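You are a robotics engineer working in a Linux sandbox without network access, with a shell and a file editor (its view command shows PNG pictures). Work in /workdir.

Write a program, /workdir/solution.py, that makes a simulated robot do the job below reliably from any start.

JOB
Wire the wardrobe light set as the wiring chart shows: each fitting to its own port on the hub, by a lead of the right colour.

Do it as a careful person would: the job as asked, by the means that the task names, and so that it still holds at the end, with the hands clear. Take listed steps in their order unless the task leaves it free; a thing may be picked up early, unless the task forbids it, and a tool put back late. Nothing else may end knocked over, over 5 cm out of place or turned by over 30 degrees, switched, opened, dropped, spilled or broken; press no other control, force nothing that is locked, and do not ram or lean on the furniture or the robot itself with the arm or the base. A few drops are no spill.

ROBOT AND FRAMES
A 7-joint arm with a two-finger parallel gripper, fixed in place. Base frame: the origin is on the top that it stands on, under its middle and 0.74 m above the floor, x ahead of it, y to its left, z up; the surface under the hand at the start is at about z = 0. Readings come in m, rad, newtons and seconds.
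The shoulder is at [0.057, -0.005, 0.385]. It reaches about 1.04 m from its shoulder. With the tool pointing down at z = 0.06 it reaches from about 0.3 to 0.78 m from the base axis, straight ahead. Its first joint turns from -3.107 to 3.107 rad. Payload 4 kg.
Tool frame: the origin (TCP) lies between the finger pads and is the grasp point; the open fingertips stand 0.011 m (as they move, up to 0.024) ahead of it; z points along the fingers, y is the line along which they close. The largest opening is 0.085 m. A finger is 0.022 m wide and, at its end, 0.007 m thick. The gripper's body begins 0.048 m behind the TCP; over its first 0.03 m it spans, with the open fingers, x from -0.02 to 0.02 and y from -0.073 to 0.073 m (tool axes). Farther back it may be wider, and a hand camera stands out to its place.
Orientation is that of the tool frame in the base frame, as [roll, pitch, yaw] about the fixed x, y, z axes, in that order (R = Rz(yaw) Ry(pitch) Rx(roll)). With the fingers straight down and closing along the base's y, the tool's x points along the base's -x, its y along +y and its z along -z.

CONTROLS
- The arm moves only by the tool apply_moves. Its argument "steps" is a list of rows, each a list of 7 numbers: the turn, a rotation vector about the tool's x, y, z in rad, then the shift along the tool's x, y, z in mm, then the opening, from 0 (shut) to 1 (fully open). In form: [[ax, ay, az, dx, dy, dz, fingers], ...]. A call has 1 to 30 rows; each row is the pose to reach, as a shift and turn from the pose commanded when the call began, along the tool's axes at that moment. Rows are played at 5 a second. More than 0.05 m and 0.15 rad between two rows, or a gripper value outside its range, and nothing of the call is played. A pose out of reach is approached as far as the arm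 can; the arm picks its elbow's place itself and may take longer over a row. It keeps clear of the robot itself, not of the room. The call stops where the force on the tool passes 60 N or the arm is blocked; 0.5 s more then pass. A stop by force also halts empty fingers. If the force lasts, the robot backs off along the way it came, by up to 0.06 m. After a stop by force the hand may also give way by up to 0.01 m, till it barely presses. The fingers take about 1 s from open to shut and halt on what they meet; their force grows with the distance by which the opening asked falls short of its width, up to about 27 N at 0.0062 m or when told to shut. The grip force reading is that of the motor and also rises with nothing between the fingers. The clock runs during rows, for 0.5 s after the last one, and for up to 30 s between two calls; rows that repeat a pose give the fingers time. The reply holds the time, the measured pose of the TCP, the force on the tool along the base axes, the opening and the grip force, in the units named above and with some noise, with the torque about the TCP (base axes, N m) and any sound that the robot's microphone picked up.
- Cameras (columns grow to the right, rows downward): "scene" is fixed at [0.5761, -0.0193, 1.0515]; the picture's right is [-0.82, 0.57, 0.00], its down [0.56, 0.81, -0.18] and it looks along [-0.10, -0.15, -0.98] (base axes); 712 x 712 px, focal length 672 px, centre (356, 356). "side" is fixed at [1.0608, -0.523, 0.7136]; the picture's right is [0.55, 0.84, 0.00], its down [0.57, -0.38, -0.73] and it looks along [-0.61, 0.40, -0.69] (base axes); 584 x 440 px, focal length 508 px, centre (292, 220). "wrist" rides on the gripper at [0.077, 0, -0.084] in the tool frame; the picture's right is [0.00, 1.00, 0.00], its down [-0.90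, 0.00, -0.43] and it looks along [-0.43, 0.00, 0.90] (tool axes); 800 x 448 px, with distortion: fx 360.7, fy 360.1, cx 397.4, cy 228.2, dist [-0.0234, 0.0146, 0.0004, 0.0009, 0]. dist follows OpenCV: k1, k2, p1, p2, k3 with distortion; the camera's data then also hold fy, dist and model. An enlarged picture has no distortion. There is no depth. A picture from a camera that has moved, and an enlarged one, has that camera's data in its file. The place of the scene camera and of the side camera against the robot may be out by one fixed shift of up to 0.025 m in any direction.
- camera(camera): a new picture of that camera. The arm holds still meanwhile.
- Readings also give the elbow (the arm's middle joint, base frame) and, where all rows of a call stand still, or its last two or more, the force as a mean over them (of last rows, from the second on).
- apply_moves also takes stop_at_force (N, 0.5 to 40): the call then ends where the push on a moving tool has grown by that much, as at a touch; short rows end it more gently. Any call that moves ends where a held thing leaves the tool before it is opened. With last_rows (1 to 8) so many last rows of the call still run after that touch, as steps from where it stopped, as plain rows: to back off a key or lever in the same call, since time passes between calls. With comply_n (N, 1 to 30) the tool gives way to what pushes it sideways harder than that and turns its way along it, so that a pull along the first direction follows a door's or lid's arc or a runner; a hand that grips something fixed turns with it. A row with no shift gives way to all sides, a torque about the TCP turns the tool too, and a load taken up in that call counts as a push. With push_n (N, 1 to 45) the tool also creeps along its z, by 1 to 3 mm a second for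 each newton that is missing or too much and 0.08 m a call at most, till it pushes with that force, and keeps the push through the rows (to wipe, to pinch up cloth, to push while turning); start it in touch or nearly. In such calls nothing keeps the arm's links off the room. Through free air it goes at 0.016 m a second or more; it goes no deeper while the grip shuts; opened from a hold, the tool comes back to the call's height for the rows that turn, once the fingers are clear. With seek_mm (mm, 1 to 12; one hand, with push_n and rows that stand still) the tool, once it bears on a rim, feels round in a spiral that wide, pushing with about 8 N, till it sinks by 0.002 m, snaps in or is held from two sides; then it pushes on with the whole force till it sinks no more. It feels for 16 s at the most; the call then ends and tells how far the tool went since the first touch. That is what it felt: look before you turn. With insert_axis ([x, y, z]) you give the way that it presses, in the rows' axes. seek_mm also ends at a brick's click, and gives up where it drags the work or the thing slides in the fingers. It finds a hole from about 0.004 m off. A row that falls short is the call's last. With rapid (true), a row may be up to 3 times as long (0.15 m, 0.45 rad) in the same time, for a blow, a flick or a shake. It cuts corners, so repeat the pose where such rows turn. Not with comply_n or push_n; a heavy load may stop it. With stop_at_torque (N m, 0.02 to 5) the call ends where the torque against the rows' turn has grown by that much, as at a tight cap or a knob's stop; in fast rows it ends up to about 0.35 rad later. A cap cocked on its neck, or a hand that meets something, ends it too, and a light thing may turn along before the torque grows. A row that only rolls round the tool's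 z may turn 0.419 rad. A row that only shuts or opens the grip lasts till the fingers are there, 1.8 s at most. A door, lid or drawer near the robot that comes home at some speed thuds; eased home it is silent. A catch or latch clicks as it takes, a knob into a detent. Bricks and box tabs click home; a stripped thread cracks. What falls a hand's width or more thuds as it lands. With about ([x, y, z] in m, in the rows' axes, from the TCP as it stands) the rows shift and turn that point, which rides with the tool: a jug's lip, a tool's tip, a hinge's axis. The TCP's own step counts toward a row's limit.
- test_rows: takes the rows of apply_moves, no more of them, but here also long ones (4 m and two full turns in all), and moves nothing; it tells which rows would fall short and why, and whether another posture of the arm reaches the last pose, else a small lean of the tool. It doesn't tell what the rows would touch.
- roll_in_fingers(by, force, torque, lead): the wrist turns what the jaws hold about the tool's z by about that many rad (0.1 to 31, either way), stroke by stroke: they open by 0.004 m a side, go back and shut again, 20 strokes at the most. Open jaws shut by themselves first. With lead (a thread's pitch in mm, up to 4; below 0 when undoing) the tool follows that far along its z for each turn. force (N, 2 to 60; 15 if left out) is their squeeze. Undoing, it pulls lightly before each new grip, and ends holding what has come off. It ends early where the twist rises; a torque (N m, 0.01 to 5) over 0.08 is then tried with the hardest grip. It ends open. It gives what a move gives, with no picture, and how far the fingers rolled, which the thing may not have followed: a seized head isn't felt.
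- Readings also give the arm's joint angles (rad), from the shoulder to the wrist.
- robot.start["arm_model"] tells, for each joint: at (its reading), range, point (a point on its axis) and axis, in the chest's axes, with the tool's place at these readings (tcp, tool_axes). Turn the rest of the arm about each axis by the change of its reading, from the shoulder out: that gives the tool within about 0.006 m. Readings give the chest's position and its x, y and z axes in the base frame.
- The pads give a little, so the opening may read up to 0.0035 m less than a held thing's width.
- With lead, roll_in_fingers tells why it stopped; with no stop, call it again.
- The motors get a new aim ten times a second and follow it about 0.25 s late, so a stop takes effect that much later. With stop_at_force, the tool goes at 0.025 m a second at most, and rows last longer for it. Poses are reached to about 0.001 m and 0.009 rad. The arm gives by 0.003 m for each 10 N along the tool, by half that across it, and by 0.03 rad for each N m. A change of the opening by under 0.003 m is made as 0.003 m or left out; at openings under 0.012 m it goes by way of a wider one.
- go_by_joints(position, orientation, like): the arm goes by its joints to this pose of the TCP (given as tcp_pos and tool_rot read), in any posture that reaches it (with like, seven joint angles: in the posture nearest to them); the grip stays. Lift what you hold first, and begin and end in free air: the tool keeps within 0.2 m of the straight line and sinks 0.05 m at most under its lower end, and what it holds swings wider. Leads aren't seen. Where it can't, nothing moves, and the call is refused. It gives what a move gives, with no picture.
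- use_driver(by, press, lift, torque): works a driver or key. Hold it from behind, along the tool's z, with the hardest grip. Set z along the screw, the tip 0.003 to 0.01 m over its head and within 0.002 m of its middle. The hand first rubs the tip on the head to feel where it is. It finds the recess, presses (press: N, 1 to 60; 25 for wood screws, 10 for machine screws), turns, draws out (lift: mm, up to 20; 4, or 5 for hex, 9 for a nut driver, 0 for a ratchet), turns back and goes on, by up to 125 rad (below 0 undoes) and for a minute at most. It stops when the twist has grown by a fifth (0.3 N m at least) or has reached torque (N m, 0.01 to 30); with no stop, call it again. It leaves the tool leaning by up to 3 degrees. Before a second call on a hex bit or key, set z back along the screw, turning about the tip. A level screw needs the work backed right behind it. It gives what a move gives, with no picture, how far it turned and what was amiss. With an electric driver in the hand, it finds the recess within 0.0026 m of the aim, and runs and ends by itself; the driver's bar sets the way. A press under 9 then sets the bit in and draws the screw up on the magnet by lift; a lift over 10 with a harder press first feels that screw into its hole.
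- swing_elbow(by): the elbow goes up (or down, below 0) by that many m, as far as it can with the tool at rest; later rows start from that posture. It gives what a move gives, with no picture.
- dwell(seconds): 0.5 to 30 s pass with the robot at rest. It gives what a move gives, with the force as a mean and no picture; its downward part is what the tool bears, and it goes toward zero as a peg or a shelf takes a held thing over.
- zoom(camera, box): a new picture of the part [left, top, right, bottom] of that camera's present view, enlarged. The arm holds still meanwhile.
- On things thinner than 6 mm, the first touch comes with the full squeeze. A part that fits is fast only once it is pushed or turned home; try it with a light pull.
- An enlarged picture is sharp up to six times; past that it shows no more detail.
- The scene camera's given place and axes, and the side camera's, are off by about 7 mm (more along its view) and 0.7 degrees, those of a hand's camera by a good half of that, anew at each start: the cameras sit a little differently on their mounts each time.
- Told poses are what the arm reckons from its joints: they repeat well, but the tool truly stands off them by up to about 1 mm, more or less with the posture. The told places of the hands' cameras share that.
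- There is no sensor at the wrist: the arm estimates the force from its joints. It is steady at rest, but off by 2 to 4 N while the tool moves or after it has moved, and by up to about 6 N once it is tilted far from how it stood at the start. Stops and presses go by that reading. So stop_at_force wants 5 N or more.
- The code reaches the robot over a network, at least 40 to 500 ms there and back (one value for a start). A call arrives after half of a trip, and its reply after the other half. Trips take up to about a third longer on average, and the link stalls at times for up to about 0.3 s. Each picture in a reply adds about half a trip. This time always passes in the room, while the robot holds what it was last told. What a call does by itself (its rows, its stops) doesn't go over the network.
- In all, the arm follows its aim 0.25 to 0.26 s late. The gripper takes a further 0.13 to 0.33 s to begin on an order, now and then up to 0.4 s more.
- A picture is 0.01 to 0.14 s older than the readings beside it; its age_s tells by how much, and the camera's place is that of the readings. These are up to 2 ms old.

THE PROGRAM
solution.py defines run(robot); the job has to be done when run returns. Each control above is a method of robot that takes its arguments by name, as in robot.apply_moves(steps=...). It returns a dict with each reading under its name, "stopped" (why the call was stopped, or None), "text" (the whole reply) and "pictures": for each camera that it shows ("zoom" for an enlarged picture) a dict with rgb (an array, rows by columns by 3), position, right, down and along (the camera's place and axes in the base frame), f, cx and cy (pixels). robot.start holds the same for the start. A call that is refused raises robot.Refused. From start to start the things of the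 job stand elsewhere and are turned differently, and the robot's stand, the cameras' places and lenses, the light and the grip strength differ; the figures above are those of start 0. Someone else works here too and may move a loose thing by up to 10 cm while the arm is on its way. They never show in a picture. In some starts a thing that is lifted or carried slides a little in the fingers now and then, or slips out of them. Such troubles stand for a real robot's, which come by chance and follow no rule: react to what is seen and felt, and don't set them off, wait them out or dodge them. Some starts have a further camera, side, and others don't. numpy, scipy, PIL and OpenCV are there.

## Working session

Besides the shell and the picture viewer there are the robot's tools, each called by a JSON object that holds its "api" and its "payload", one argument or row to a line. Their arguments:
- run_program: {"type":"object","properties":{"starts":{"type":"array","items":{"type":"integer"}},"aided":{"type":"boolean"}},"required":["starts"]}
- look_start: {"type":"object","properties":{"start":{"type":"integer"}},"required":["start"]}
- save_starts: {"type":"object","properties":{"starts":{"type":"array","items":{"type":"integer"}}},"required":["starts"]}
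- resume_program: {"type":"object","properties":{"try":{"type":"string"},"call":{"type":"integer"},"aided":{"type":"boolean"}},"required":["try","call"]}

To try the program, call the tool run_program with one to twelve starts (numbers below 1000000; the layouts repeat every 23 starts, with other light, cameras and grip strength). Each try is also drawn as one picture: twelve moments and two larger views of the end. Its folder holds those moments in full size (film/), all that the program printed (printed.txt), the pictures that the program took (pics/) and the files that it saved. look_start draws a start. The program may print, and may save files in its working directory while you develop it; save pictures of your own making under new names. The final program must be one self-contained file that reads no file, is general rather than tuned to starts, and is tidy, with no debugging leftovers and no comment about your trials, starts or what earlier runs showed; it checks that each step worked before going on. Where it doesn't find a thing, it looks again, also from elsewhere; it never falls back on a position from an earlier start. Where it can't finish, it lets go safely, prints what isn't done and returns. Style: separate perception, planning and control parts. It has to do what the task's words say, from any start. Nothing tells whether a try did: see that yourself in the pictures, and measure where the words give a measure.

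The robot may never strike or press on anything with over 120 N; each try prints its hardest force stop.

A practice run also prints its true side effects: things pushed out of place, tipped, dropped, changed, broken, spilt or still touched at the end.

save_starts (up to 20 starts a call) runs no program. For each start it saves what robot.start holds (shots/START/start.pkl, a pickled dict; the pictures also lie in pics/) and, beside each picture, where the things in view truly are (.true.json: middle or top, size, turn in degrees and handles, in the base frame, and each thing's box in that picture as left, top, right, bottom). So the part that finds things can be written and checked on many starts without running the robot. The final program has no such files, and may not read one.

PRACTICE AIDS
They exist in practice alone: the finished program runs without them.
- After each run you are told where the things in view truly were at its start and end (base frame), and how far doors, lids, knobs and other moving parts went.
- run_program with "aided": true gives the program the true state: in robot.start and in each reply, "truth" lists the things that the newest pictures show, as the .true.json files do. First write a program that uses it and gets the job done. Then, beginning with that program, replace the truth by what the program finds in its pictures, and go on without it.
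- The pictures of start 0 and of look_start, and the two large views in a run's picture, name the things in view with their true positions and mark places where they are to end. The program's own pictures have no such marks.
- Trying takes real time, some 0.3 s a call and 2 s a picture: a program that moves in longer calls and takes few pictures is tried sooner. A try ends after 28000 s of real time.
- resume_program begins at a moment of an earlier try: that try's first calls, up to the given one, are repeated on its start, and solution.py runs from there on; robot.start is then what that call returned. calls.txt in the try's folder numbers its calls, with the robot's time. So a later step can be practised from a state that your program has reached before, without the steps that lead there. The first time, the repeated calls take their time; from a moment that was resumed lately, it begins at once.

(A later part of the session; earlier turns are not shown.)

```bash
cd /workdir/dev/src; cat 50_paths.py 70_control.py
```

```text
# ----------------------------------------------------------------------------
# Planning: the arm and its paths
# ----------------------------------------------------------------------------

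def hand_rot(forward, pitch=0.0, roll=0.0):
    """The tool's axes with the fingers down and the camera behind; a positive pitch leans the wrist forward."""
    back, side = -unit(forward), level(np.cross(UP, forward))
    return np.c_[back, side, np.cross(back, side)] @ turn([roll, 0, 0]) @ turn([0, pitch, 0])


def wrist_of(pose):
    return pose.pos - WRIST_LENGTH * pose.rot[..., 2]


def line(start, end, stride=0.04):
    """Poses along the straight way from start to end."""
    count = int(max(norm(end.pos - start.pos) / stride, start.angle_to(end) / 0.13)) + 1
    return [start.toward(end, (k + 1) / count) for k in range(count)]


class Chain:
    """The arm's kinematics, for many postures at once."""

    STIFFNESS = np.array([1300, 1300, 600, 600, 300, 300, 300])

    def __init__(self, start):
        model, chest = start["arm_model"], Pose(np.array(start["chest position"]), np.array(start["chest axes"]).T)
        self.points, self.axes = chest.outer(model["point"]), unit(model["axis"] @ chest.rot.T)
        self.at, (self.low, self.high) = np.array(model["at"]), np.array(model["range"]).T
        self.tool = Pose(np.array(start["tcp_pos"]), Rotation.from_euler("xyz", start["tool_rot"]).as_matrix())
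        self.shoulder = at_height(self.points[0], self.points[1, 2])

    def forward(self, joints):
        """The tool's places and axes, the joints' places and the Jacobians."""
        rot, shift = np.tile(np.eye(3), (len(joints), 1, 1)), np.zeros((len(joints), 3))
        points, axes = [], []
        for point, axis, angles in zip(self.points, self.axes, (joints - self.at).T):
            points.append(rot @ point + shift)
            axes.append(rot @ axis)
            rot = rot @ turn(np.outer(angles, axis))
            shift = points[-1] - rot @ point
        points, axes, pos = np.stack(points, 1), np.stack(axes, 1), rot @ self.tool.pos + shift
        return pos, rot @ self.tool.rot, points, np.dstack([np.cross(axes, pos[:, None] - points), axes]).swapaxes(1, 2)

    def step(self, joints, pos, rot):
        """The least joint motions toward the tool poses, and how far off those were."""
        now_pos, now_rot, _, jacobian = self.forward(joints)
        error = np.c_[pos - now_pos, turn_vector(rot @ now_rot.swapaxes(1, 2))]
        across = jacobian.swapaxes(1, 2)
        return (across @ np.linalg.solve(jacobian @ across + 1e-5 * np.eye(6), error[..., None]))[..., 0], norm(error)

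    def margin(self, joints):
        return np.minimum(joints - self.low, self.high - joints).min(-1)

    def postures(self, pose):
        """Postures that reach a pose: the elbow swung to several places, shoulder and wrist either way round."""
        def ball_joint(rot):
            first, middle = bearing(rot[:, 2]), np.arccos(np.clip(rot[2, 2], -1, 1))
            last = -bearing((turn([0, -middle, 0]) @ turn(-first * UP) @ rot)[:, 0])
            return np.array([[first, middle, last], [first + np.pi, -middle, last + np.pi]])

        upper, fore = norm(self.points[3] - self.shoulder), norm(self.points[5] - self.points[3])
        offset = wrist_of(pose) - self.shoulder
        bend = np.arccos(np.clip((offset @ offset - upper ** 2 - fore ** 2) / (2 * upper * fore), -1, 1))
        dip = np.arccos(unit(offset)[2]) - np.arctan2(fore * np.sin(bend), upper + fore * np.cos(bend))
        hand = pose.rot @ self.forward(np.zeros((1, 7)))[1][0].T
        joints = []
        for swing in np.linspace(-1.1, 1.1, 11):
            upper_arm = turn(swing * unit(offset)) @ turn(bearing(offset) * UP) @ turn([0, dip, 0])
            joints += [np.r_[shoulder, bend, wrist * [-1, 1, 1]] for shoulder in ball_joint(upper_arm)
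                       for wrist in ball_joint(turn([0, -bend, 0]) @ upper_arm.T @ hand)]
        joints = np.array(joints)
        for _ in range(3):
            change, error = self.step(joints, pose.pos, pose.rot)
            joints = wrapped(joints + change)
        return joints[(error < 1e-3) & (self.margin(joints) > 0.08) & (np.abs(joints[:, 0] - bearing(offset)) < 1.9)]

    def give(self, joints, force, moment):
        """The shift and the turn by which the aim must lead the tool for it to exert a force and a moment."""
        jacobian = self.forward(joints[None])[3][0]
        return np.split(jacobian / self.STIFFNESS @ jacobian.T @ np.r_[force, moment], 2)


class Room:
    """What stands on the table, as boxes, each with its frame."""

    def __init__(self, kit=None, chart=None, plugged=()):
        self.boxes = [(BASE, box) for box in STAND_BOXES]
        self.screens = list(self.boxes)
        if kit is not None:
            half = CHART_HALF_WIDTH + (0.01 if chart else 0.15)
            self.screens.append((chart or chart_frame(kit), np.array([[-half, 0, -0.16], [half, CHART_LENGTH + 0.01, 0.008]])))
            batten = np.array([BATTEN_BOX[0], at_height(BATTEN_BOX[1], FITTING_BOXES[0][1, 2])])
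            self.boxes = self.screens + [(kit, PLATE_BOX), (kit, HUB_BOX), (kit, batten)]
            self.boxes += [(kit, PORTS[port] + MM * np.array([[-7, -40, -20], [7, 0, 7]])) for port in plugged]

    def distance(self, points):
        local = {frame: frame.inner(points) for frame in {frame for frame, _ in self.boxes}}
        return np.min([box_distance(local[frame], box) for frame, box in self.boxes], 0)

    def clearances(self, pos, rot):
        """The room round the hand's body and round its fingers, at each tool pose."""
        points = pos[:, None] + np.vstack([HAND_BALLS[:, :3], FINGER_POINTS]) @ rot.swapaxes(1, 2)
        distances = np.minimum(self.distance(points), points[..., 2] + 0.004)
        return (distances[:, :len(HAND_BALLS)] - HAND_BALLS[:, 3]).min(1), distances[:, len(HAND_BALLS):].min(1)

    def arm_clearance(self, joint_points):
        shoulder, elbow, wrist = (joint_points[:, k] for k in (1, 3, 5))
        points = np.concatenate([np.linspace(shoulder, elbow, 8)[3:-1], np.linspace(elbow, wrist, 5)])
        return np.minimum(self.distance(points), points[..., 2] - 0.12).min(0) - 0.055


@dataclass(eq=False)
class Plan:
    """Poses to go through, poses that must be possible afterwards, a cost, and what was chosen."""
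    path: list
    onward: list = field(default_factory=list)
    cost: float = 0.0
    choice: object = None


class Paths:
    """Shapes paths for the hand and tries them out on the arm's model."""

    NEAREST, FARTHEST, HIGH = 0.256, 0.722, 0.44

    def __init__(self, chain):
        self.chain, self.room = chain, Room()

    def possible(self, *poses):
        """Whether all these poses are within reach and leave the hand free."""
        poses = Pose(np.array([pose.pos for pose in poses]), np.array([pose.rot for pose in poses]))
        reach = norm(wrist_of(poses) - self.chain.shoulder)
        if reach.min() < self.NEAREST or reach.max() > self.FARTHEST:
            return False
        body, fingers = self.room.clearances(poses.pos, poses.rot)
        return body.min() > 0.003 and fingers.min() > 0

    def within_reach(self, pose):
        """The pose, moved toward or away from the arm's base as far as the arm needs."""
        offset = wrist_of(pose) - self.chain.shoulder
        radii = np.sqrt(np.maximum(np.array([self.NEAREST + 0.01, self.FARTHEST - 0.015]) ** 2 - offset[2] ** 2, 0.24 ** 2))
        return pose.shifted((np.clip(norm(offset[:2]), *radii) - norm(offset[:2])) * level(offset))

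    def raised(self, pose, height):
        return pose if pose.pos[2] >= height else self.within_reach(Pose(at_height(pose.pos, height), pose.rot))

    def sweep(self, start, end, spin=0.0, gentle=False):
        """Poses on which the wrist goes round the base while the hand spins by about the angle given."""
        def coordinates(pose):
            offset, tilt = wrist_of(pose) - self.chain.shoulder, np.cross(pose.rot[:, 2], UP)
            lean = unit(tilt) * np.arctan2(norm(tilt), -pose.rot[2, 2])
            return np.r_[norm(offset), np.arcsin(unit(offset)[2]), bearing(offset), bearing(-turn(-lean) @ pose.rot[:, 0]), lean]

        def poses_at(shares):
            values = first + np.outer(0.5 - 0.5 * np.cos(np.pi * shares) if gentle else shares, last - first)
            reach, rise, around, spins = values[:, :4].T
            rots = turn(values[:, 4:]) @ turn(np.outer(spins, UP)) @ hand_rot(heading(0.0))
            wrists = (reach * np.cos(rise))[:, None] * heading(around) + np.outer(reach * np.sin(rise), UP)
            return self.chain.shoulder + wrists + WRIST_LENGTH * rots[..., 2], rots

        first, last = coordinates(start), coordinates(end)
        last[3] = first[3] + spin + wrapped(last[3] - first[3] - spin)
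        places, rots = poses_at(np.linspace(0, 1, 21))
        rate = max(norm(np.diff(places, axis=0)).max() / 0.044, norm(turn_vector(rots[1:] @ rots[:-1].swapaxes(1, 2))).max() / 0.135)
        count = int(np.ceil(20 * rate - 0.01))
        return [Pose(*pair) for pair in zip(*poses_at(np.arange(1, count + 1) / count))] if count else []

    def route(self, *poses, gentle=False):
        return [pose for start, end in zip(poses, poses[1:]) for pose in self.sweep(start, end, gentle=gentle)]

    def transits(self, start, end, heights=(0.15, 0.36), gentle=False):
        """Ways up, across and down from start to end: at each height, with the hand spun either way round."""
        tops = {max(height, min(start.pos[2], end.pos[2])): (self.raised(start, height), self.raised(end, height))
                for height in heights}
        return [self.sweep(start, up) + self.sweep(up, over, spin, gentle) + self.sweep(over, end)
                for up, over in tops.values() for spin in (np.pi, -np.pi)]

    def rehearse(self, postures, plans):
        """The cost of following each plan from its posture; infinite where the arm cannot.

        What lies further ahead is less certain, so there the joints must keep more slack.
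        """
        def slack(joints, pos, rot):
            body, fingers = self.room.clearances(pos, rot)
            body = np.minimum(body, self.room.arm_clearance(self.chain.forward(joints)[2]))
            return np.c_[(self.chain.margin(joints) - 0.02) / 0.3, body / 0.03, fingers / MM, (np.abs(joints[:, 5]) - 0.05) / 0.5]

        paths = [plan.path + plan.onward for plan in plans]
        joints, lengths = np.array(postures, float), np.array([len(path) for path in paths])
        certain = np.array([len(plan.path) + 1 for plan in plans])
        least = np.ones((len(paths), 4))
        floor = np.minimum(slack(joints, *self.chain.forward(joints)[:2]) - 0.05, 0)
        alive = np.ones(len(paths), bool)
        for row in range(lengths.max()):
            live = np.flatnonzero(alive & (row < lengths))
            if not len(live):
                break
            pos, rot = np.array([paths[k][row].pos for k in live]), np.array([paths[k][row].rot for k in live])
            moved = joints[live]
            for share in (0.5, 1, 1):
                change, error = self.chain.step(moved, pos, rot)
                moved = moved + share * change
            now = slack(moved, pos, rot)
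            floor[certain == row] = [0.08, 0, 0, 0.3]
            alive[live] = (error < 0.02) & (np.abs(moved - joints[live]).max(1) < 0.6) & (now >= floor[live]).all(1)
            joints[live], least[live] = moved, np.minimum(least[live], now)
        return np.where(alive, lengths / 40 + (1 - least) ** 2 @ [2, 2, 1, 2.5] + [plan.cost for plan in plans], np.inf)

    def best(self, joints, plans):
        """The cheapest plan that the arm can follow from its posture, or None."""
        if not plans:
            return None
        costs = self.rehearse([joints] * len(plans), plans)
        return replace(plans[costs.argmin()], cost=costs.min()) if np.isfinite(costs.min()) else None

    def direct_approach(self, pose, joints, plans):
        """The best of the plans, with the way to its first pose put before it."""
        return self.best(joints, [replace(plan, path=transit + plan.path)
                                  for plan in plans for transit in self.transits(pose, plan.path[0])])

    def changeovers(self, joints, plans):
        """Pairs of a plan that begins high up and the posture to begin it in, the best first."""
        pairs = []
        for plan in plans:
            high = self.raised(plan.path[0], self.HIGH)
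            lowered = replace(plan, path=[high] + self.sweep(high, plan.path[0]) + plan.path)
            pairs += [(lowered, posture) for posture in self.chain.postures(high)]
        if not pairs:
            return []
        postures = np.array([posture for _, posture in pairs])
        costs = self.rehearse(postures, [plan for plan, _ in pairs])
        costs += 2 + 0.1 * np.abs(postures - joints).max(1) + 0.3 * np.abs(postures[:, 2])
        costs[self.room.arm_clearance(self.chain.forward(postures)[2]) < 0.01] = np.inf
        return [(replace(pairs[k][0], cost=costs[k]), postures[k]) for k in np.argsort(costs)[:6] if np.isfinite(costs[k])]


# ----------------------------------------------------------------------------
# Control: the arm and the hand's camera
# ----------------------------------------------------------------------------

class Arm:
    """Sends motions to the robot and keeps its last readings."""

    def __init__(self, robot):
        self.robot, self.heard = robot, set()
        self.paths = Paths(Chain(robot.start))
        self.read(robot.start)
        self.aim, self.opening = self.pose, min(self.gap, WIDEST_GAP)

    def read(self, reply):
        self.pose = Pose(np.array(reply["tcp_pos"]), Rotation.from_euler("xyz", reply["tool_rot"]).as_matrix())
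        self.joints, self.force, self.gap = np.array(reply["joint angles"]), np.array(reply["wrist_force"]), reply["finger_gap"]

    def call(self, control, **arguments):
        try:
            reply = getattr(self.robot, control)(**arguments)
        except self.robot.Refused as refusal:
            raise Setback(f"{control} was refused: {refusal}") from None
        self.heard.update(re.findall(r"\w+", " ".join(re.findall(r"heard: (.*)", reply["text"]))))
        if "tcp_pos" in reply:
            self.read(reply)
        return reply

    def follow(self, poses, pressing=False, **stops):
        """Aim at the poses in turn; returns why the arm stopped early, if it did."""
        for part in np.array_split(np.array(poses), -(-len(poses) // 22)):
            rows = [[*turn_vector(self.aim.rot.T @ pose.rot), *self.aim.inner(pose.pos) / MM, self.opening / WIDEST_GAP]
                    for pose in part]
            stopped = self.call("apply_moves", steps=np.round(rows, 5).tolist(), **stops)["stopped"]
            self.aim = part[-1] if pressing and not stopped else self.pose
            if stopped:
                return stopped
        return None

    def move(self, poses):
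        """Go through poses in free air and come to rest at the last."""
        if poses:
            stopped = self.follow(poses + poses[-1:])
            if stopped or norm(self.pose.pos - poses[-1].pos) > 0.008 or self.pose.angle_to(poses[-1]) > 0.05:
                raise Setback(f"the hand did not arrive ({stopped or 'out of reach'})")

    def settle(self, pose):
        """Go straight to a near pose, as exactly as the arm can."""
        for _ in range(4):
            if norm(self.pose.pos - pose.pos) < 0.35 * MM and self.pose.angle_to(pose) < 0.01:
                break
            self.move(line(self.pose, pose, 0.02))

    def set_gap(self, gap):
        if gap != self.opening:
            self.opening = gap
            self.follow([self.aim], pressing=True)

    def rise(self, height):
        self.move(self.paths.sweep(self.pose, self.paths.raised(self.pose, height)))

    def carry_out(self, plans):
        """Follow the best of the plans, which begin where the hand is."""
        plan = self.paths.best(self.joints, plans)
        if plan is None:
            raise Setback("the arm has no way on from here")
        self.move(plan.path)
        return plan

    def approach(self, plans, cost_limit=np.inf):
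        """Bring the empty hand along the best of the plans, in another posture if need be; None where none is possible."""
        direct = self.paths.direct_approach(self.pose, self.joints, plans)
        direct = direct if direct and direct.cost < cost_limit else None
        if direct is None or direct.cost > min(plan.cost + len(plan.onward) / 40 for plan in plans) + 3:
            for plan, posture in self.paths.changeovers(self.joints, plans):
                if plan.cost < (direct.cost if direct else cost_limit) and self.change_posture(plan.path[0], posture):
                    self.move(plan.path)
                    return plan
            direct = direct and self.paths.direct_approach(self.pose, self.joints, plans)
        if direct:
            self.move(direct.path)
        return direct

    def change_posture(self, pose, posture):
        try:
            self.rise(self.paths.HIGH - 0.01)
        except Setback:
            if self.pose.pos[2] < 0.2:
                raise
        try:
            self.call("go_by_joints", position=pose.pos.tolist(), like=posture.tolist(),
                      orientation=Rotation.from_matrix(pose.rot).as_euler("xyz").tolist())
        except Setback:
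            return False
        self.aim = self.pose
        if np.abs(self.joints - posture).max() > 0.3 or norm(self.pose.pos - pose.pos) > 0.01:
            raise Setback("the arm did not take up the posture")
        return True


class Eye:
    """The hand's camera."""

    HALF = 0.6

    def __init__(self, arm, start):
        self.arm, self.error = arm, np.zeros(6)
        self.lens = Picture(start["pictures"]["wrist"])
        self.mount = Pose(arm.pose.inner(self.lens.told.pos), arm.pose.rot.T @ self.lens.told.rot)
        self.size = np.array(self.lens.rgb.shape[1::-1])

    def whole(self):
        return Picture(self.arm.call("camera", camera="wrist")["pictures"]["wrist"], self.arm.gap).remount(self.error)

    def part(self, middle, share):
        """An enlarged picture of a share of the view's width, round a pixel."""
        half = share * self.size / 2
        middle = np.clip(middle, half, self.size - half)
        reply = self.arm.call("zoom", camera="wrist", box=[int(round(x)) for x in (*middle - half, *middle + half)])
        return Picture(reply["pictures"]["zoom"], self.arm.gap).remount(self.error)

    def halves(self):
        return [self.part([side, 0], self.HALF) for side in (0, self.size[0])]

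    def placed_lens(self):
        self.lens.told = Pose(self.arm.pose.outer(self.mount.pos), self.arm.pose.rot @ self.mount.rot)
        self.lens.gap = self.arm.gap
        return self.lens.remount(self.error)

    def looks_down_on(self, place):
        lens = self.placed_lens()
        return unit(lens.camera.pos - place)[2] > 0.7 and lens.sample(place, cv2.erode(lens.open_view(), disc(20), borderValue=0)) > 0.99

    def close_up(self, place, radius):
        lens = self.placed_lens()
        return self.part(lens.project(place), np.clip(2 * radius / lens.pixel_size(place) / self.size[1], 0.17, 1))
```

```bash
cd /workdir/dev/src; cat 60_tasks.py
```

```text
# ----------------------------------------------------------------------------
# Planning: views, grasps and carries
# ----------------------------------------------------------------------------

class Viewpoints:
    """Many poses of the hand round a place, and what its camera would see from each."""

    def __init__(self, paths, around, mount, lens, count=7000):
        chance = np.random.default_rng(0)
        pos = around.outer(chance.uniform([-0.55, -0.38, 0.16], [0.55, 0.15, 0.46], (count, 3)))
        rot = (turn(at_height(chance.uniform(-0.35, 0.35, (count, 2)), 0))
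               @ turn(np.outer(chance.uniform(-np.pi, np.pi, count), UP)) @ hand_rot(heading(0.0)))
        offset = wrist_of(Pose(pos, rot)) - paths.chain.shoulder
        usable = ((norm(offset[:, :2]) > 0.27) & (norm(offset) < 0.7) & (np.abs(bearing(offset) + 0.4) < 2.0)
                  & (np.minimum(*paths.room.clearances(pos, rot)) > 0.05))
        self.pos, self.rot, self.paths, self.lens = pos[usable], rot[usable], paths, lens
        self.eyes, self.axes = self.pos + self.rot @ mount.pos, self.rot @ mount.rot

    def sharpness(self, views, places, normal):
        """Pixels to a millimetre for each view and place; less on a slant, zero out of sight."""
        rays = np.float32(places) - np.float32(self.eyes[views, None])
        local = rays @ np.float32(self.axes[views])
        slopes = local[..., :2] / np.maximum(local[..., 2:], 1e-3)
        shown = (np.abs(slopes) < 0.93 * self.lens.centre / self.lens.focal).all(-1) & ~behind_gripper(slopes * [0.7, 1] + [0, 0.03], 0.0)
        return shown * np.maximum(-unit(rays) @ normal, 0) ** 2 * MM * self.lens.focal[0] / norm(rays)

    def plans(self, places, normal, merit, unlike=()):
        """Plans for the views of these places with the highest merit(sharpness), and unlike earlier poses."""
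        novelty = np.ones(len(self.pos))
        for pose in unlike:
            novelty = np.minimum(novelty, 0.5 * norm(turn_vector(self.rot @ pose.rot.T)) + 2 * norm(self.pos - pose.pos))
        views = np.argsort(-novelty * merit(self.sharpness(slice(None), places, normal)))[:150]
        hidden = np.any([box_between(frame.inner(self.eyes[views, None]), frame.inner(places + 0.012 * normal), box)
                         for frame, box in self.paths.room.boxes], 0)
        merits = novelty[views] * merit(self.sharpness(views, places, normal) * ~hidden)
        return [Plan([Pose(self.pos[views[k]], self.rot[views[k]])], cost=5 * (1 - merits[k] / merits.max()), choice=merits[k])
                for k in np.argsort(-merits)[:16] if merits[k] > 0]


@dataclass(eq=False)
class Hold:
    """A piece by which a lead can be taken; ahead is the length of lead from there to the wanted plug."""
    piece: Piece
    cord: Cord
    ahead: float
    clutter: float


def plug_hold(scene, cord):
    showing = replace(cord.plug, centre=scene.table.resting_place(cord.plug.centre, BODY_RADIUS))
    return Hold(showing, cord, 0.0, clutter(scene.leads_at, cord.plug))


def cord_holds(scene, cord, toward_plug=True):
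    """Holds along a cord, for fetching the plug that it was followed from or else the one at its far end."""
    holds = []
    for k in range(6, len(cord.points) - 6, 3):
        chord, length = cord.points[k - 2] - cord.points[k + 2], k * Cord.STEP - TAIL_END
        piece = Piece(cord.plug.colour, cord.points[k], unit(chord if toward_plug else -chord), False)
        if cord_likeness(partial(scene.colour_at, colour=piece.colour), piece.centre, piece.axis) > 0.2:
            holds.append(Hold(replace(piece, centre=scene.table.resting_place(piece.centre, CORD_RADIUS)), cord,
                              length if toward_plug else LEAD_LENGTH - length, clutter(scene.leads_at, piece)))
    return holds


def zone_distance(kit, wires, places):
    """How far places lie outside the room that these wires' cords take up once they are plugged in."""
    def core(wire):
        left, right = np.sort(PORTS[[wire.hub, wire.fitting], 0])
        half = max((right - left) / 2 - 0.035, 0.015)
        return np.array([[-half, -0.07, -1], [half, 0.09, 1]]) + [(left + right) / 2, 0, 0]

    return np.min([box_distance(kit.inner(places), core(wire)) for wire in wires], 0) - 0.06


def first_end_options(scene, wires, all_wires, burying):
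    """Triples of a cost, a wire and a hold: leads to plug in for one of the wires, or to move out of its way.

    burying is the cost of laying a wire over another lead.
    """
    def lies_in(cord, wires):
        return zone_distance(scene.table.kit, wires, cord.whole()).min() < 0

    def hindering(wire, besides):
        return [cord.plug.colour for cord in cords if lies_in(cord, [wire]) and not cord.may_be(besides)]

    cords, options = scene.spare_cords(), []
    for cord in cords:
        crossed = 1.5 * scene.crossings(cord) - lies_in(cord, all_wires)
        uses = [(crossed + burying * any(hindering(wire, cord)), wire) for wire in wires if wire.colour == cord.plug.colour]
        clearings = [(crossed + bool(uses) + 0.5 * sum(colour != wire.colour for colour in hindering(wire, cord)), wire)
                     for wire in wires if lies_in(cord, [wire])]
        options += [(cost, wire, plug_hold(scene, cord)) for cost, wire in uses]
        if moves := uses + clearings:
            cost, wire = min(moves, key=lambda move: move[0])
            options += [(cost + 8 * abs(hold.ahead - LEAD_LENGTH / 2), wire, hold) for hold in cord_holds(scene, cord)]
    return options


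def free_end_holds(scene, earlier, anchor, expected):
    """The holds on the free end of the lead in the anchor port."""
    seated = scene.seated[anchor]

    def evidence(cord):
        traced = (cord.far_plug is seated.plug) + (seated.far_plug is cord.plug)
        elsewhere = cord.far_plug not in (None, seated.plug)
        arrived = mean_cover(earlier.leads_at, cord.plug.centre, cord.plug.axis, [-9, 0, 9], [-3, 0, 3]) < 0.6
        as_laid = expected is not None and norm(cord.plug.centre - expected) < 0.1
        return 2 * traced - 2 * elsewhere + arrived + as_laid + 0.5 * (len(cord.points) > 15)

    cord = max((cord for cord in scene.loose if norm(cord.plug.centre - seated.plug.centre) < LEAD_LENGTH + 0.03),
               key=evidence, default=None)
    holds = cord_holds(scene, seated, toward_plug=False)
    if cord and evidence(cord) > 1:
        holds = [plug_hold(scene, cord)] + cord_holds(scene, cord)
    return [hold for hold in holds if 0 <= hold.ahead < 0.17]


def grasp_pose(piece, pitch):
    """The fingers astride a piece, their tips just above what it lies on; a plug's front stays free."""
    setback, spare = (3 * MM + 9 * MM * max(pitch, 0), 0.8 * MM) if piece.is_plug else (0.0, -0.5 * MM)
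    under = piece.radius - spare - FINGER_HALF * abs(np.sin(pitch))
    rot = hand_rot(piece.axis, pitch)
    return Pose(piece.at(-setback) + under * hand_rot(piece.axis)[:, 2] - FINGERTIP * rot[:, 2], rot)


def backed_off(tool, by):
    return tool.shifted(-by * tool.rot[:, 2])


def fingertip_depth(held):
    """How far the fingertips reach below a held piece that is level."""
    return ((held.centre - FINGER_POINTS) @ hand_rot(heading(0.0), pitch_of(held))[2]).max()


def in_tool(piece, tool):
    return replace(piece, centre=tool.inner(piece.centre), axis=piece.axis @ tool.rot)


def pitch_of(held):
    return np.arctan2(-held.axis[2], -held.axis[0])


def holding_at(held, centre, forward, roll=0.0):
    """The tool's pose that puts a held piece at a place, pointing forward."""
    rot = hand_rot(forward, pitch_of(held), roll)
    return Pose(centre - rot @ held.centre, rot)


class Carries:
    """Plans how leads are taken up, carried to the ports and laid down."""

    STAND_OFF, OVER_KIT, HANGING = 15 * MM, 0.125, 0.46
    PLUG_PITCHES = (0.0, 0.12, -0.12, 0.24, -0.24, 0.34, -0.34)
    CORD_PITCHES = (0.0, 0.25, -0.25, 0.5, -0.5, 0.75, -0.75)

    def __init__(self, paths, kit, wires):
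        self.paths, self.kit, self.wires, self.inward = paths, kit, wires, kit.rot[:, 1]

    def mouth(self, port):
        return self.kit.outer(PORTS[port])

    def seat(self, mouth, held, roll):
        return holding_at(held, mouth - SEATED * self.inward, self.inward, roll)

    def rolls(self, port, held):
        """The least rolls of the hand about a held plug with which it can work at a port."""
        def workable(roll):
            seat = self.seat(self.mouth(port), held, roll)
            aim = norm(wrist_of(seat.shifted(0.025 * self.inward)) - self.paths.chain.shoulder)
            return (self.paths.NEAREST < aim < self.paths.FARTHEST
                    and self.paths.possible(seat, seat.shifted(-0.028 * self.inward)))

        return list(itertools.islice(filter(workable, sorted(np.linspace(-0.48, 0.48, 13), key=abs)), 2))

    def descent(self, port, held, roll):
        """The pose over a port, the way down to just before it, and the way on into it."""
        seat = self.seat(self.mouth(port), held, roll)
        before = seat.shifted(-self.STAND_OFF * self.inward)
        over = self.paths.within_reach(before.shifted(0.06 * UP - 0.01 * self.inward))
        return over, self.paths.sweep(over, before), [seat]

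    def close_views(self, grasp):
        """Two poses from which the hand's camera looks straight down at a grasp, and from one side."""
        aside = 0.055 * np.sign((self.paths.chain.shoulder + 0.45 * level(grasp.pos - self.paths.chain.shoulder) - grasp.pos)
                                @ grasp.rot[:, 1])
        return [self.paths.within_reach(Pose(grasp.outer(offset), grasp.rot))
                for offset in ([-0.05, 0, -0.115], [-0.015, aside, -0.115])]

    def revisits(self, port):
        """Plans that bring the hand over a plug in its port, so that it can press it."""
        plans = []
        for pitch in self.PLUG_PITCHES:
            plug = Piece("", self.mouth(port) - SEATED * self.inward, self.inward)
            held = in_tool(plug, grasp_pose(plug, pitch))
            for roll in self.rolls(port, held):
                seat = self.seat(self.mouth(port), held, roll)
                onward = line(backed_off(seat, 0.03), seat.shifted(-0.025 * self.inward)) + [seat]
                plans.append(Plan([backed_off(seat, 0.06), backed_off(seat, 0.03)], onward, 4 * abs(pitch) + 3 * abs(roll), roll))
        return plans

    def awkwardness(self, places):
        """The cost of having to take a plug up from each place."""
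        radius = norm((places - self.paths.chain.shoulder)[..., :2])
        return (6 * ramp(radius, 0.32, 0.2) ** 2 + 6 * ramp(radius, 0.6, 0.76) ** 2
                + 6 * ramp(box_distance(at_height(places, 0.08), STAND_BOXES[0]), 0.09, 0.02) ** 2)

    def landings(self, room, port, next_port):
        """Costs and places before a port over which to let a lead's hanging plug down."""
        mouth, side = at_height(self.mouth(port), 0), np.sign(PORTS[next_port, 0] - PORTS[port, 0])
        angles, runs = lattice(np.linspace(-1.5, 1.5, 31), [0.2, 0.24, 0.28]).reshape(-1, 2).T
        aways = heading(bearing(-self.inward) + angles)
        spots = mouth + (runs + np.array([0.03, 0.07, 0.11])[:, None])[..., None] * aways
        by_stand = box_distance(at_height(np.linspace(mouth, spots[1], 8), 0.08), STAND_BOXES[0]).min(0)
        costs = (10 * ramp(room(spots).min(0), 0.07, -0.02) ** 2 + self.awkwardness(spots[1])
                 + 4 * ramp(by_stand, 0.04, -0.02) ** 2 + 0.5 * np.abs(angles - 0.4 * side) + 5 * np.abs(runs - 0.24))
        chosen = []
        for _ in range(3):
            k = costs.argmin()
            chosen.append((costs[k], mouth + runs[k] * aways[k]))
            costs[np.abs(angles - angles[k]) < 0.35] = np.inf
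        return chosen

    def hoists(self, start, over):
        """Ways to lift a lead clear of the table and to swing it over to a pose."""
        lifted = self.paths.raised(start, over.pos[2])
        rise = self.paths.route(start, self.paths.raised(start, min(start.pos[2] + 0.1, over.pos[2])), lifted)
        return [rise + self.paths.sweep(lifted, over, spin, gentle=True) for spin in (np.pi, -np.pi)]

    def loose_carries(self, start, held, port, landings):
        """Plans that hang a lead from its plug and lay it out toward a port, so that the other plug lies free."""
        plans = []
        for roll, (cost, landing) in itertools.product(self.rolls(port, held), landings):
            over_port, down, onward = self.descent(port, held, roll)
            forward = level(self.mouth(port) - landing)
            over, touch = (self.paths.within_reach(holding_at(held, at_height(landing, z), forward))
                           for z in (self.HANGING, LEAD_LENGTH - 0.055))
            laying = self.paths.route(over, touch, over_port) + down
            plans += [Plan(hoist + laying, onward, cost + 3 * abs(roll), (roll, at_height(touch.pos, 0) - 0.07 * forward))
                      for hoist in self.hoists(start, over)]
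        return plans

    def tethered_carries(self, start, held, port, anchor):
        """Plans that bring the free plug of a lead, seated in the anchor port, round to another port."""
        forward, side = level(start.rot @ held.axis), np.sign(PORTS[port, 0] - PORTS[anchor, 0])
        offset = at_height(start.outer(held.centre) - self.mouth(anchor), 0)
        slack = at_height(self.mouth(anchor) + min(norm(offset), 0.25) * unit(offset), self.OVER_KIT)
        lifted = self.paths.within_reach(holding_at(held, slack, forward))
        facing = self.paths.within_reach(holding_at(held, self.kit.outer([PORTS[port, 0], -0.08, self.OVER_KIT]), self.inward))
        rise = self.paths.route(start, self.paths.within_reach(start.shifted(0.06 * UP - 0.01 * unit(offset))), lifted)
        bent = wrapped(bearing(forward) - bearing(-self.inward))
        plans = []
        for roll, way in itertools.product(self.rolls(port, held), (side, -side)):
            over_port, down, onward = self.descent(port, held, roll)
            path = rise + self.paths.sweep(lifted, facing, way * np.pi - bent) + self.paths.sweep(facing, over_port) + down
            plans.append(Plan(path, onward, 3 * abs(roll) + 20 * abs(PORTS[port, 0] - PORTS[anchor, 0]) * (way != side), (roll, None)))
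        return plans

    def parkings(self, start, held, ahead, scene, room, anchor=None):
        """Plans that lay a held lead down so that the plug ahead comes to lie free and within easy reach."""
        chance, count = np.random.default_rng(0), 4000
        if anchor is None:
            ends = self.kit.outer(chance.uniform(*WORK_AREA, (count, 3)))
            ways, hang = heading(chance.uniform(-np.pi, np.pi, count)), max(ahead, LEAD_LENGTH - ahead)
            forwards = ways if ahead < 0.1 else np.cross(UP, ways) * chance.choice([-1, 1], (count, 1))
        else:
            forwards = heading(bearing(-self.inward) + chance.uniform(-1.5, 1.5, count))
            ends = at_height(self.mouth(anchor), 0) + (LEAD_LENGTH - ahead) * chance.uniform(0.55, 0.9, (count, 1)) * forwards
            ways, hang = -forwards, ahead
        run = 0.8 * min(max(hang - 0.04, 0), 0.3)
        touches = ends - run * ways
        spots = ends + ahead * forwards if ahead < 0.1 else ends - (ahead - 0.04) * ways
        costs = (10 * ramp(room(spots), 0.08, -0.02) ** 2 + self.awkwardness(spots) + 0.5 * self.awkwardness(ends)
                 + 3 * ramp(room(ends), 0.02, 0.0) + norm(touches - start.pos))
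        if anchor is None:
            trail = np.linspace(ends, ends - hang * ways, 8)
            costs += (8 * ramp(scene.edge_distance(trail).min(0), 0.08, 0.02) + 0.5 * self.awkwardness(touches)
                      + 50 * box_distance(self.kit.inner(spots), WORK_AREA)
                      + 5 * ramp(self.paths.room.distance(at_height(trail, 0.06)).min(0), 0.12, 0.02) ** 2
                      + 12 * ramp(zone_distance(self.kit, self.wires, trail).min(0), 0.08, 0.0) ** 2
                      + 2 * ramp(room(trail), 0.04, 0.0).mean(0) + ramp(np.abs(self.kit.inner(trail)[..., 0]), 0.3, 0.1).mean(0))
        else:
            costs += (100 * np.maximum(np.hypot(norm(touches - self.mouth(anchor)), hang) - (LEAD_LENGTH - ahead - 0.02), 0)
                      + 8 * (LEAD_LENGTH - ahead - norm(ends - self.mouth(anchor))))
        plans = []
        for _ in range(8):
            k = costs.argmin()
            over, touch, low, end = (self.paths.within_reach(holding_at(held, at_height(place, z), forwards[k])) for place, z in (
                (touches[k], max(hang + 0.065 * (anchor is None), self.OVER_KIT)), (touches[k], max(hang - 0.02, 0.06)),
                (ends[k], 0.04), (ends[k], fingertip_depth(held) + 5 * MM)))
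            plans += [Plan(hoist + self.paths.route(over, touch, low, end), cost=costs[k], choice=spots[k])
                      for hoist in self.hoists(start, over)]
            costs[norm(ends - ends[k]) + 0.1 * norm(forwards - forwards[k]) < 0.06] = np.inf
        return plans

    def lowerings(self, start, anchor):
        """Plans that simply lower the hand to the table before the kit, turned as it is."""
        def lowered(place):
            return Pose(at_height(place, 0.008 - (FINGER_POINTS @ start.rot[2]).min()), start.rot)

        home = start.pos if anchor is None else self.mouth(anchor)
        places = self.kit.outer(at_height(lattice(np.linspace(-0.4, 0.4, 9), [-0.02, -0.1, -0.16, -0.24]).reshape(-1, 2), 0))
        return [Plan(transit, cost=5 * ramp(zone_distance(self.kit, self.wires, place), 0.1, -0.05), choice=place)
                for place in places if norm((place - home)[:2]) < 0.3 and self.paths.possible(lowered(place))
                for transit in self.paths.transits(start, lowered(place), heights=[0.15])]

    def grasps(self, piece, carries, count):
        """Plans of a grasp and, onward, one of carries(grasp, held), for so many pitches of the hand."""
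        plans = []
        for pitch in self.PLUG_PITCHES if piece.is_plug else self.CORD_PITCHES:
            grasp = grasp_pose(piece, pitch)
            if len({plan.choice for plan in plans}) < count and self.paths.possible(grasp, backed_off(grasp, 0.05)):
                plans += [Plan([grasp], carry.path + carry.onward, carry.cost + 5 * abs(pitch), pitch)
                          for carry in carries(grasp, in_tool(piece, grasp))]
        return plans

    def viewings(self, piece, carries):
        """Plans to look closely at a piece, after which it can be taken and carried."""
        plans = []
        for grasp, group in itertools.groupby(self.grasps(piece, carries, 2), lambda plan: plan.path[0]):
            first, second = self.close_views(grasp)
            taking = self.paths.route(first, second, backed_off(grasp, 0.05), grasp)
            plans += [Plan([first], taking + plan.onward, plan.cost, second) for plan in group]
        return plans

    def takings(self, start, piece, carries):
        """Plans that lead to just over a grasp, which is their choice, from which the piece can be carried."""
        plans = []
        for grasp, group in itertools.groupby(self.grasps(piece, carries, 3), lambda plan: plan.path[0]):
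            path = self.paths.route(start, backed_off(grasp, 0.05), backed_off(grasp, 0.015))
            plans += [Plan(path, [grasp] + plan.onward, plan.cost, grasp) for plan in group]
        return plans
```

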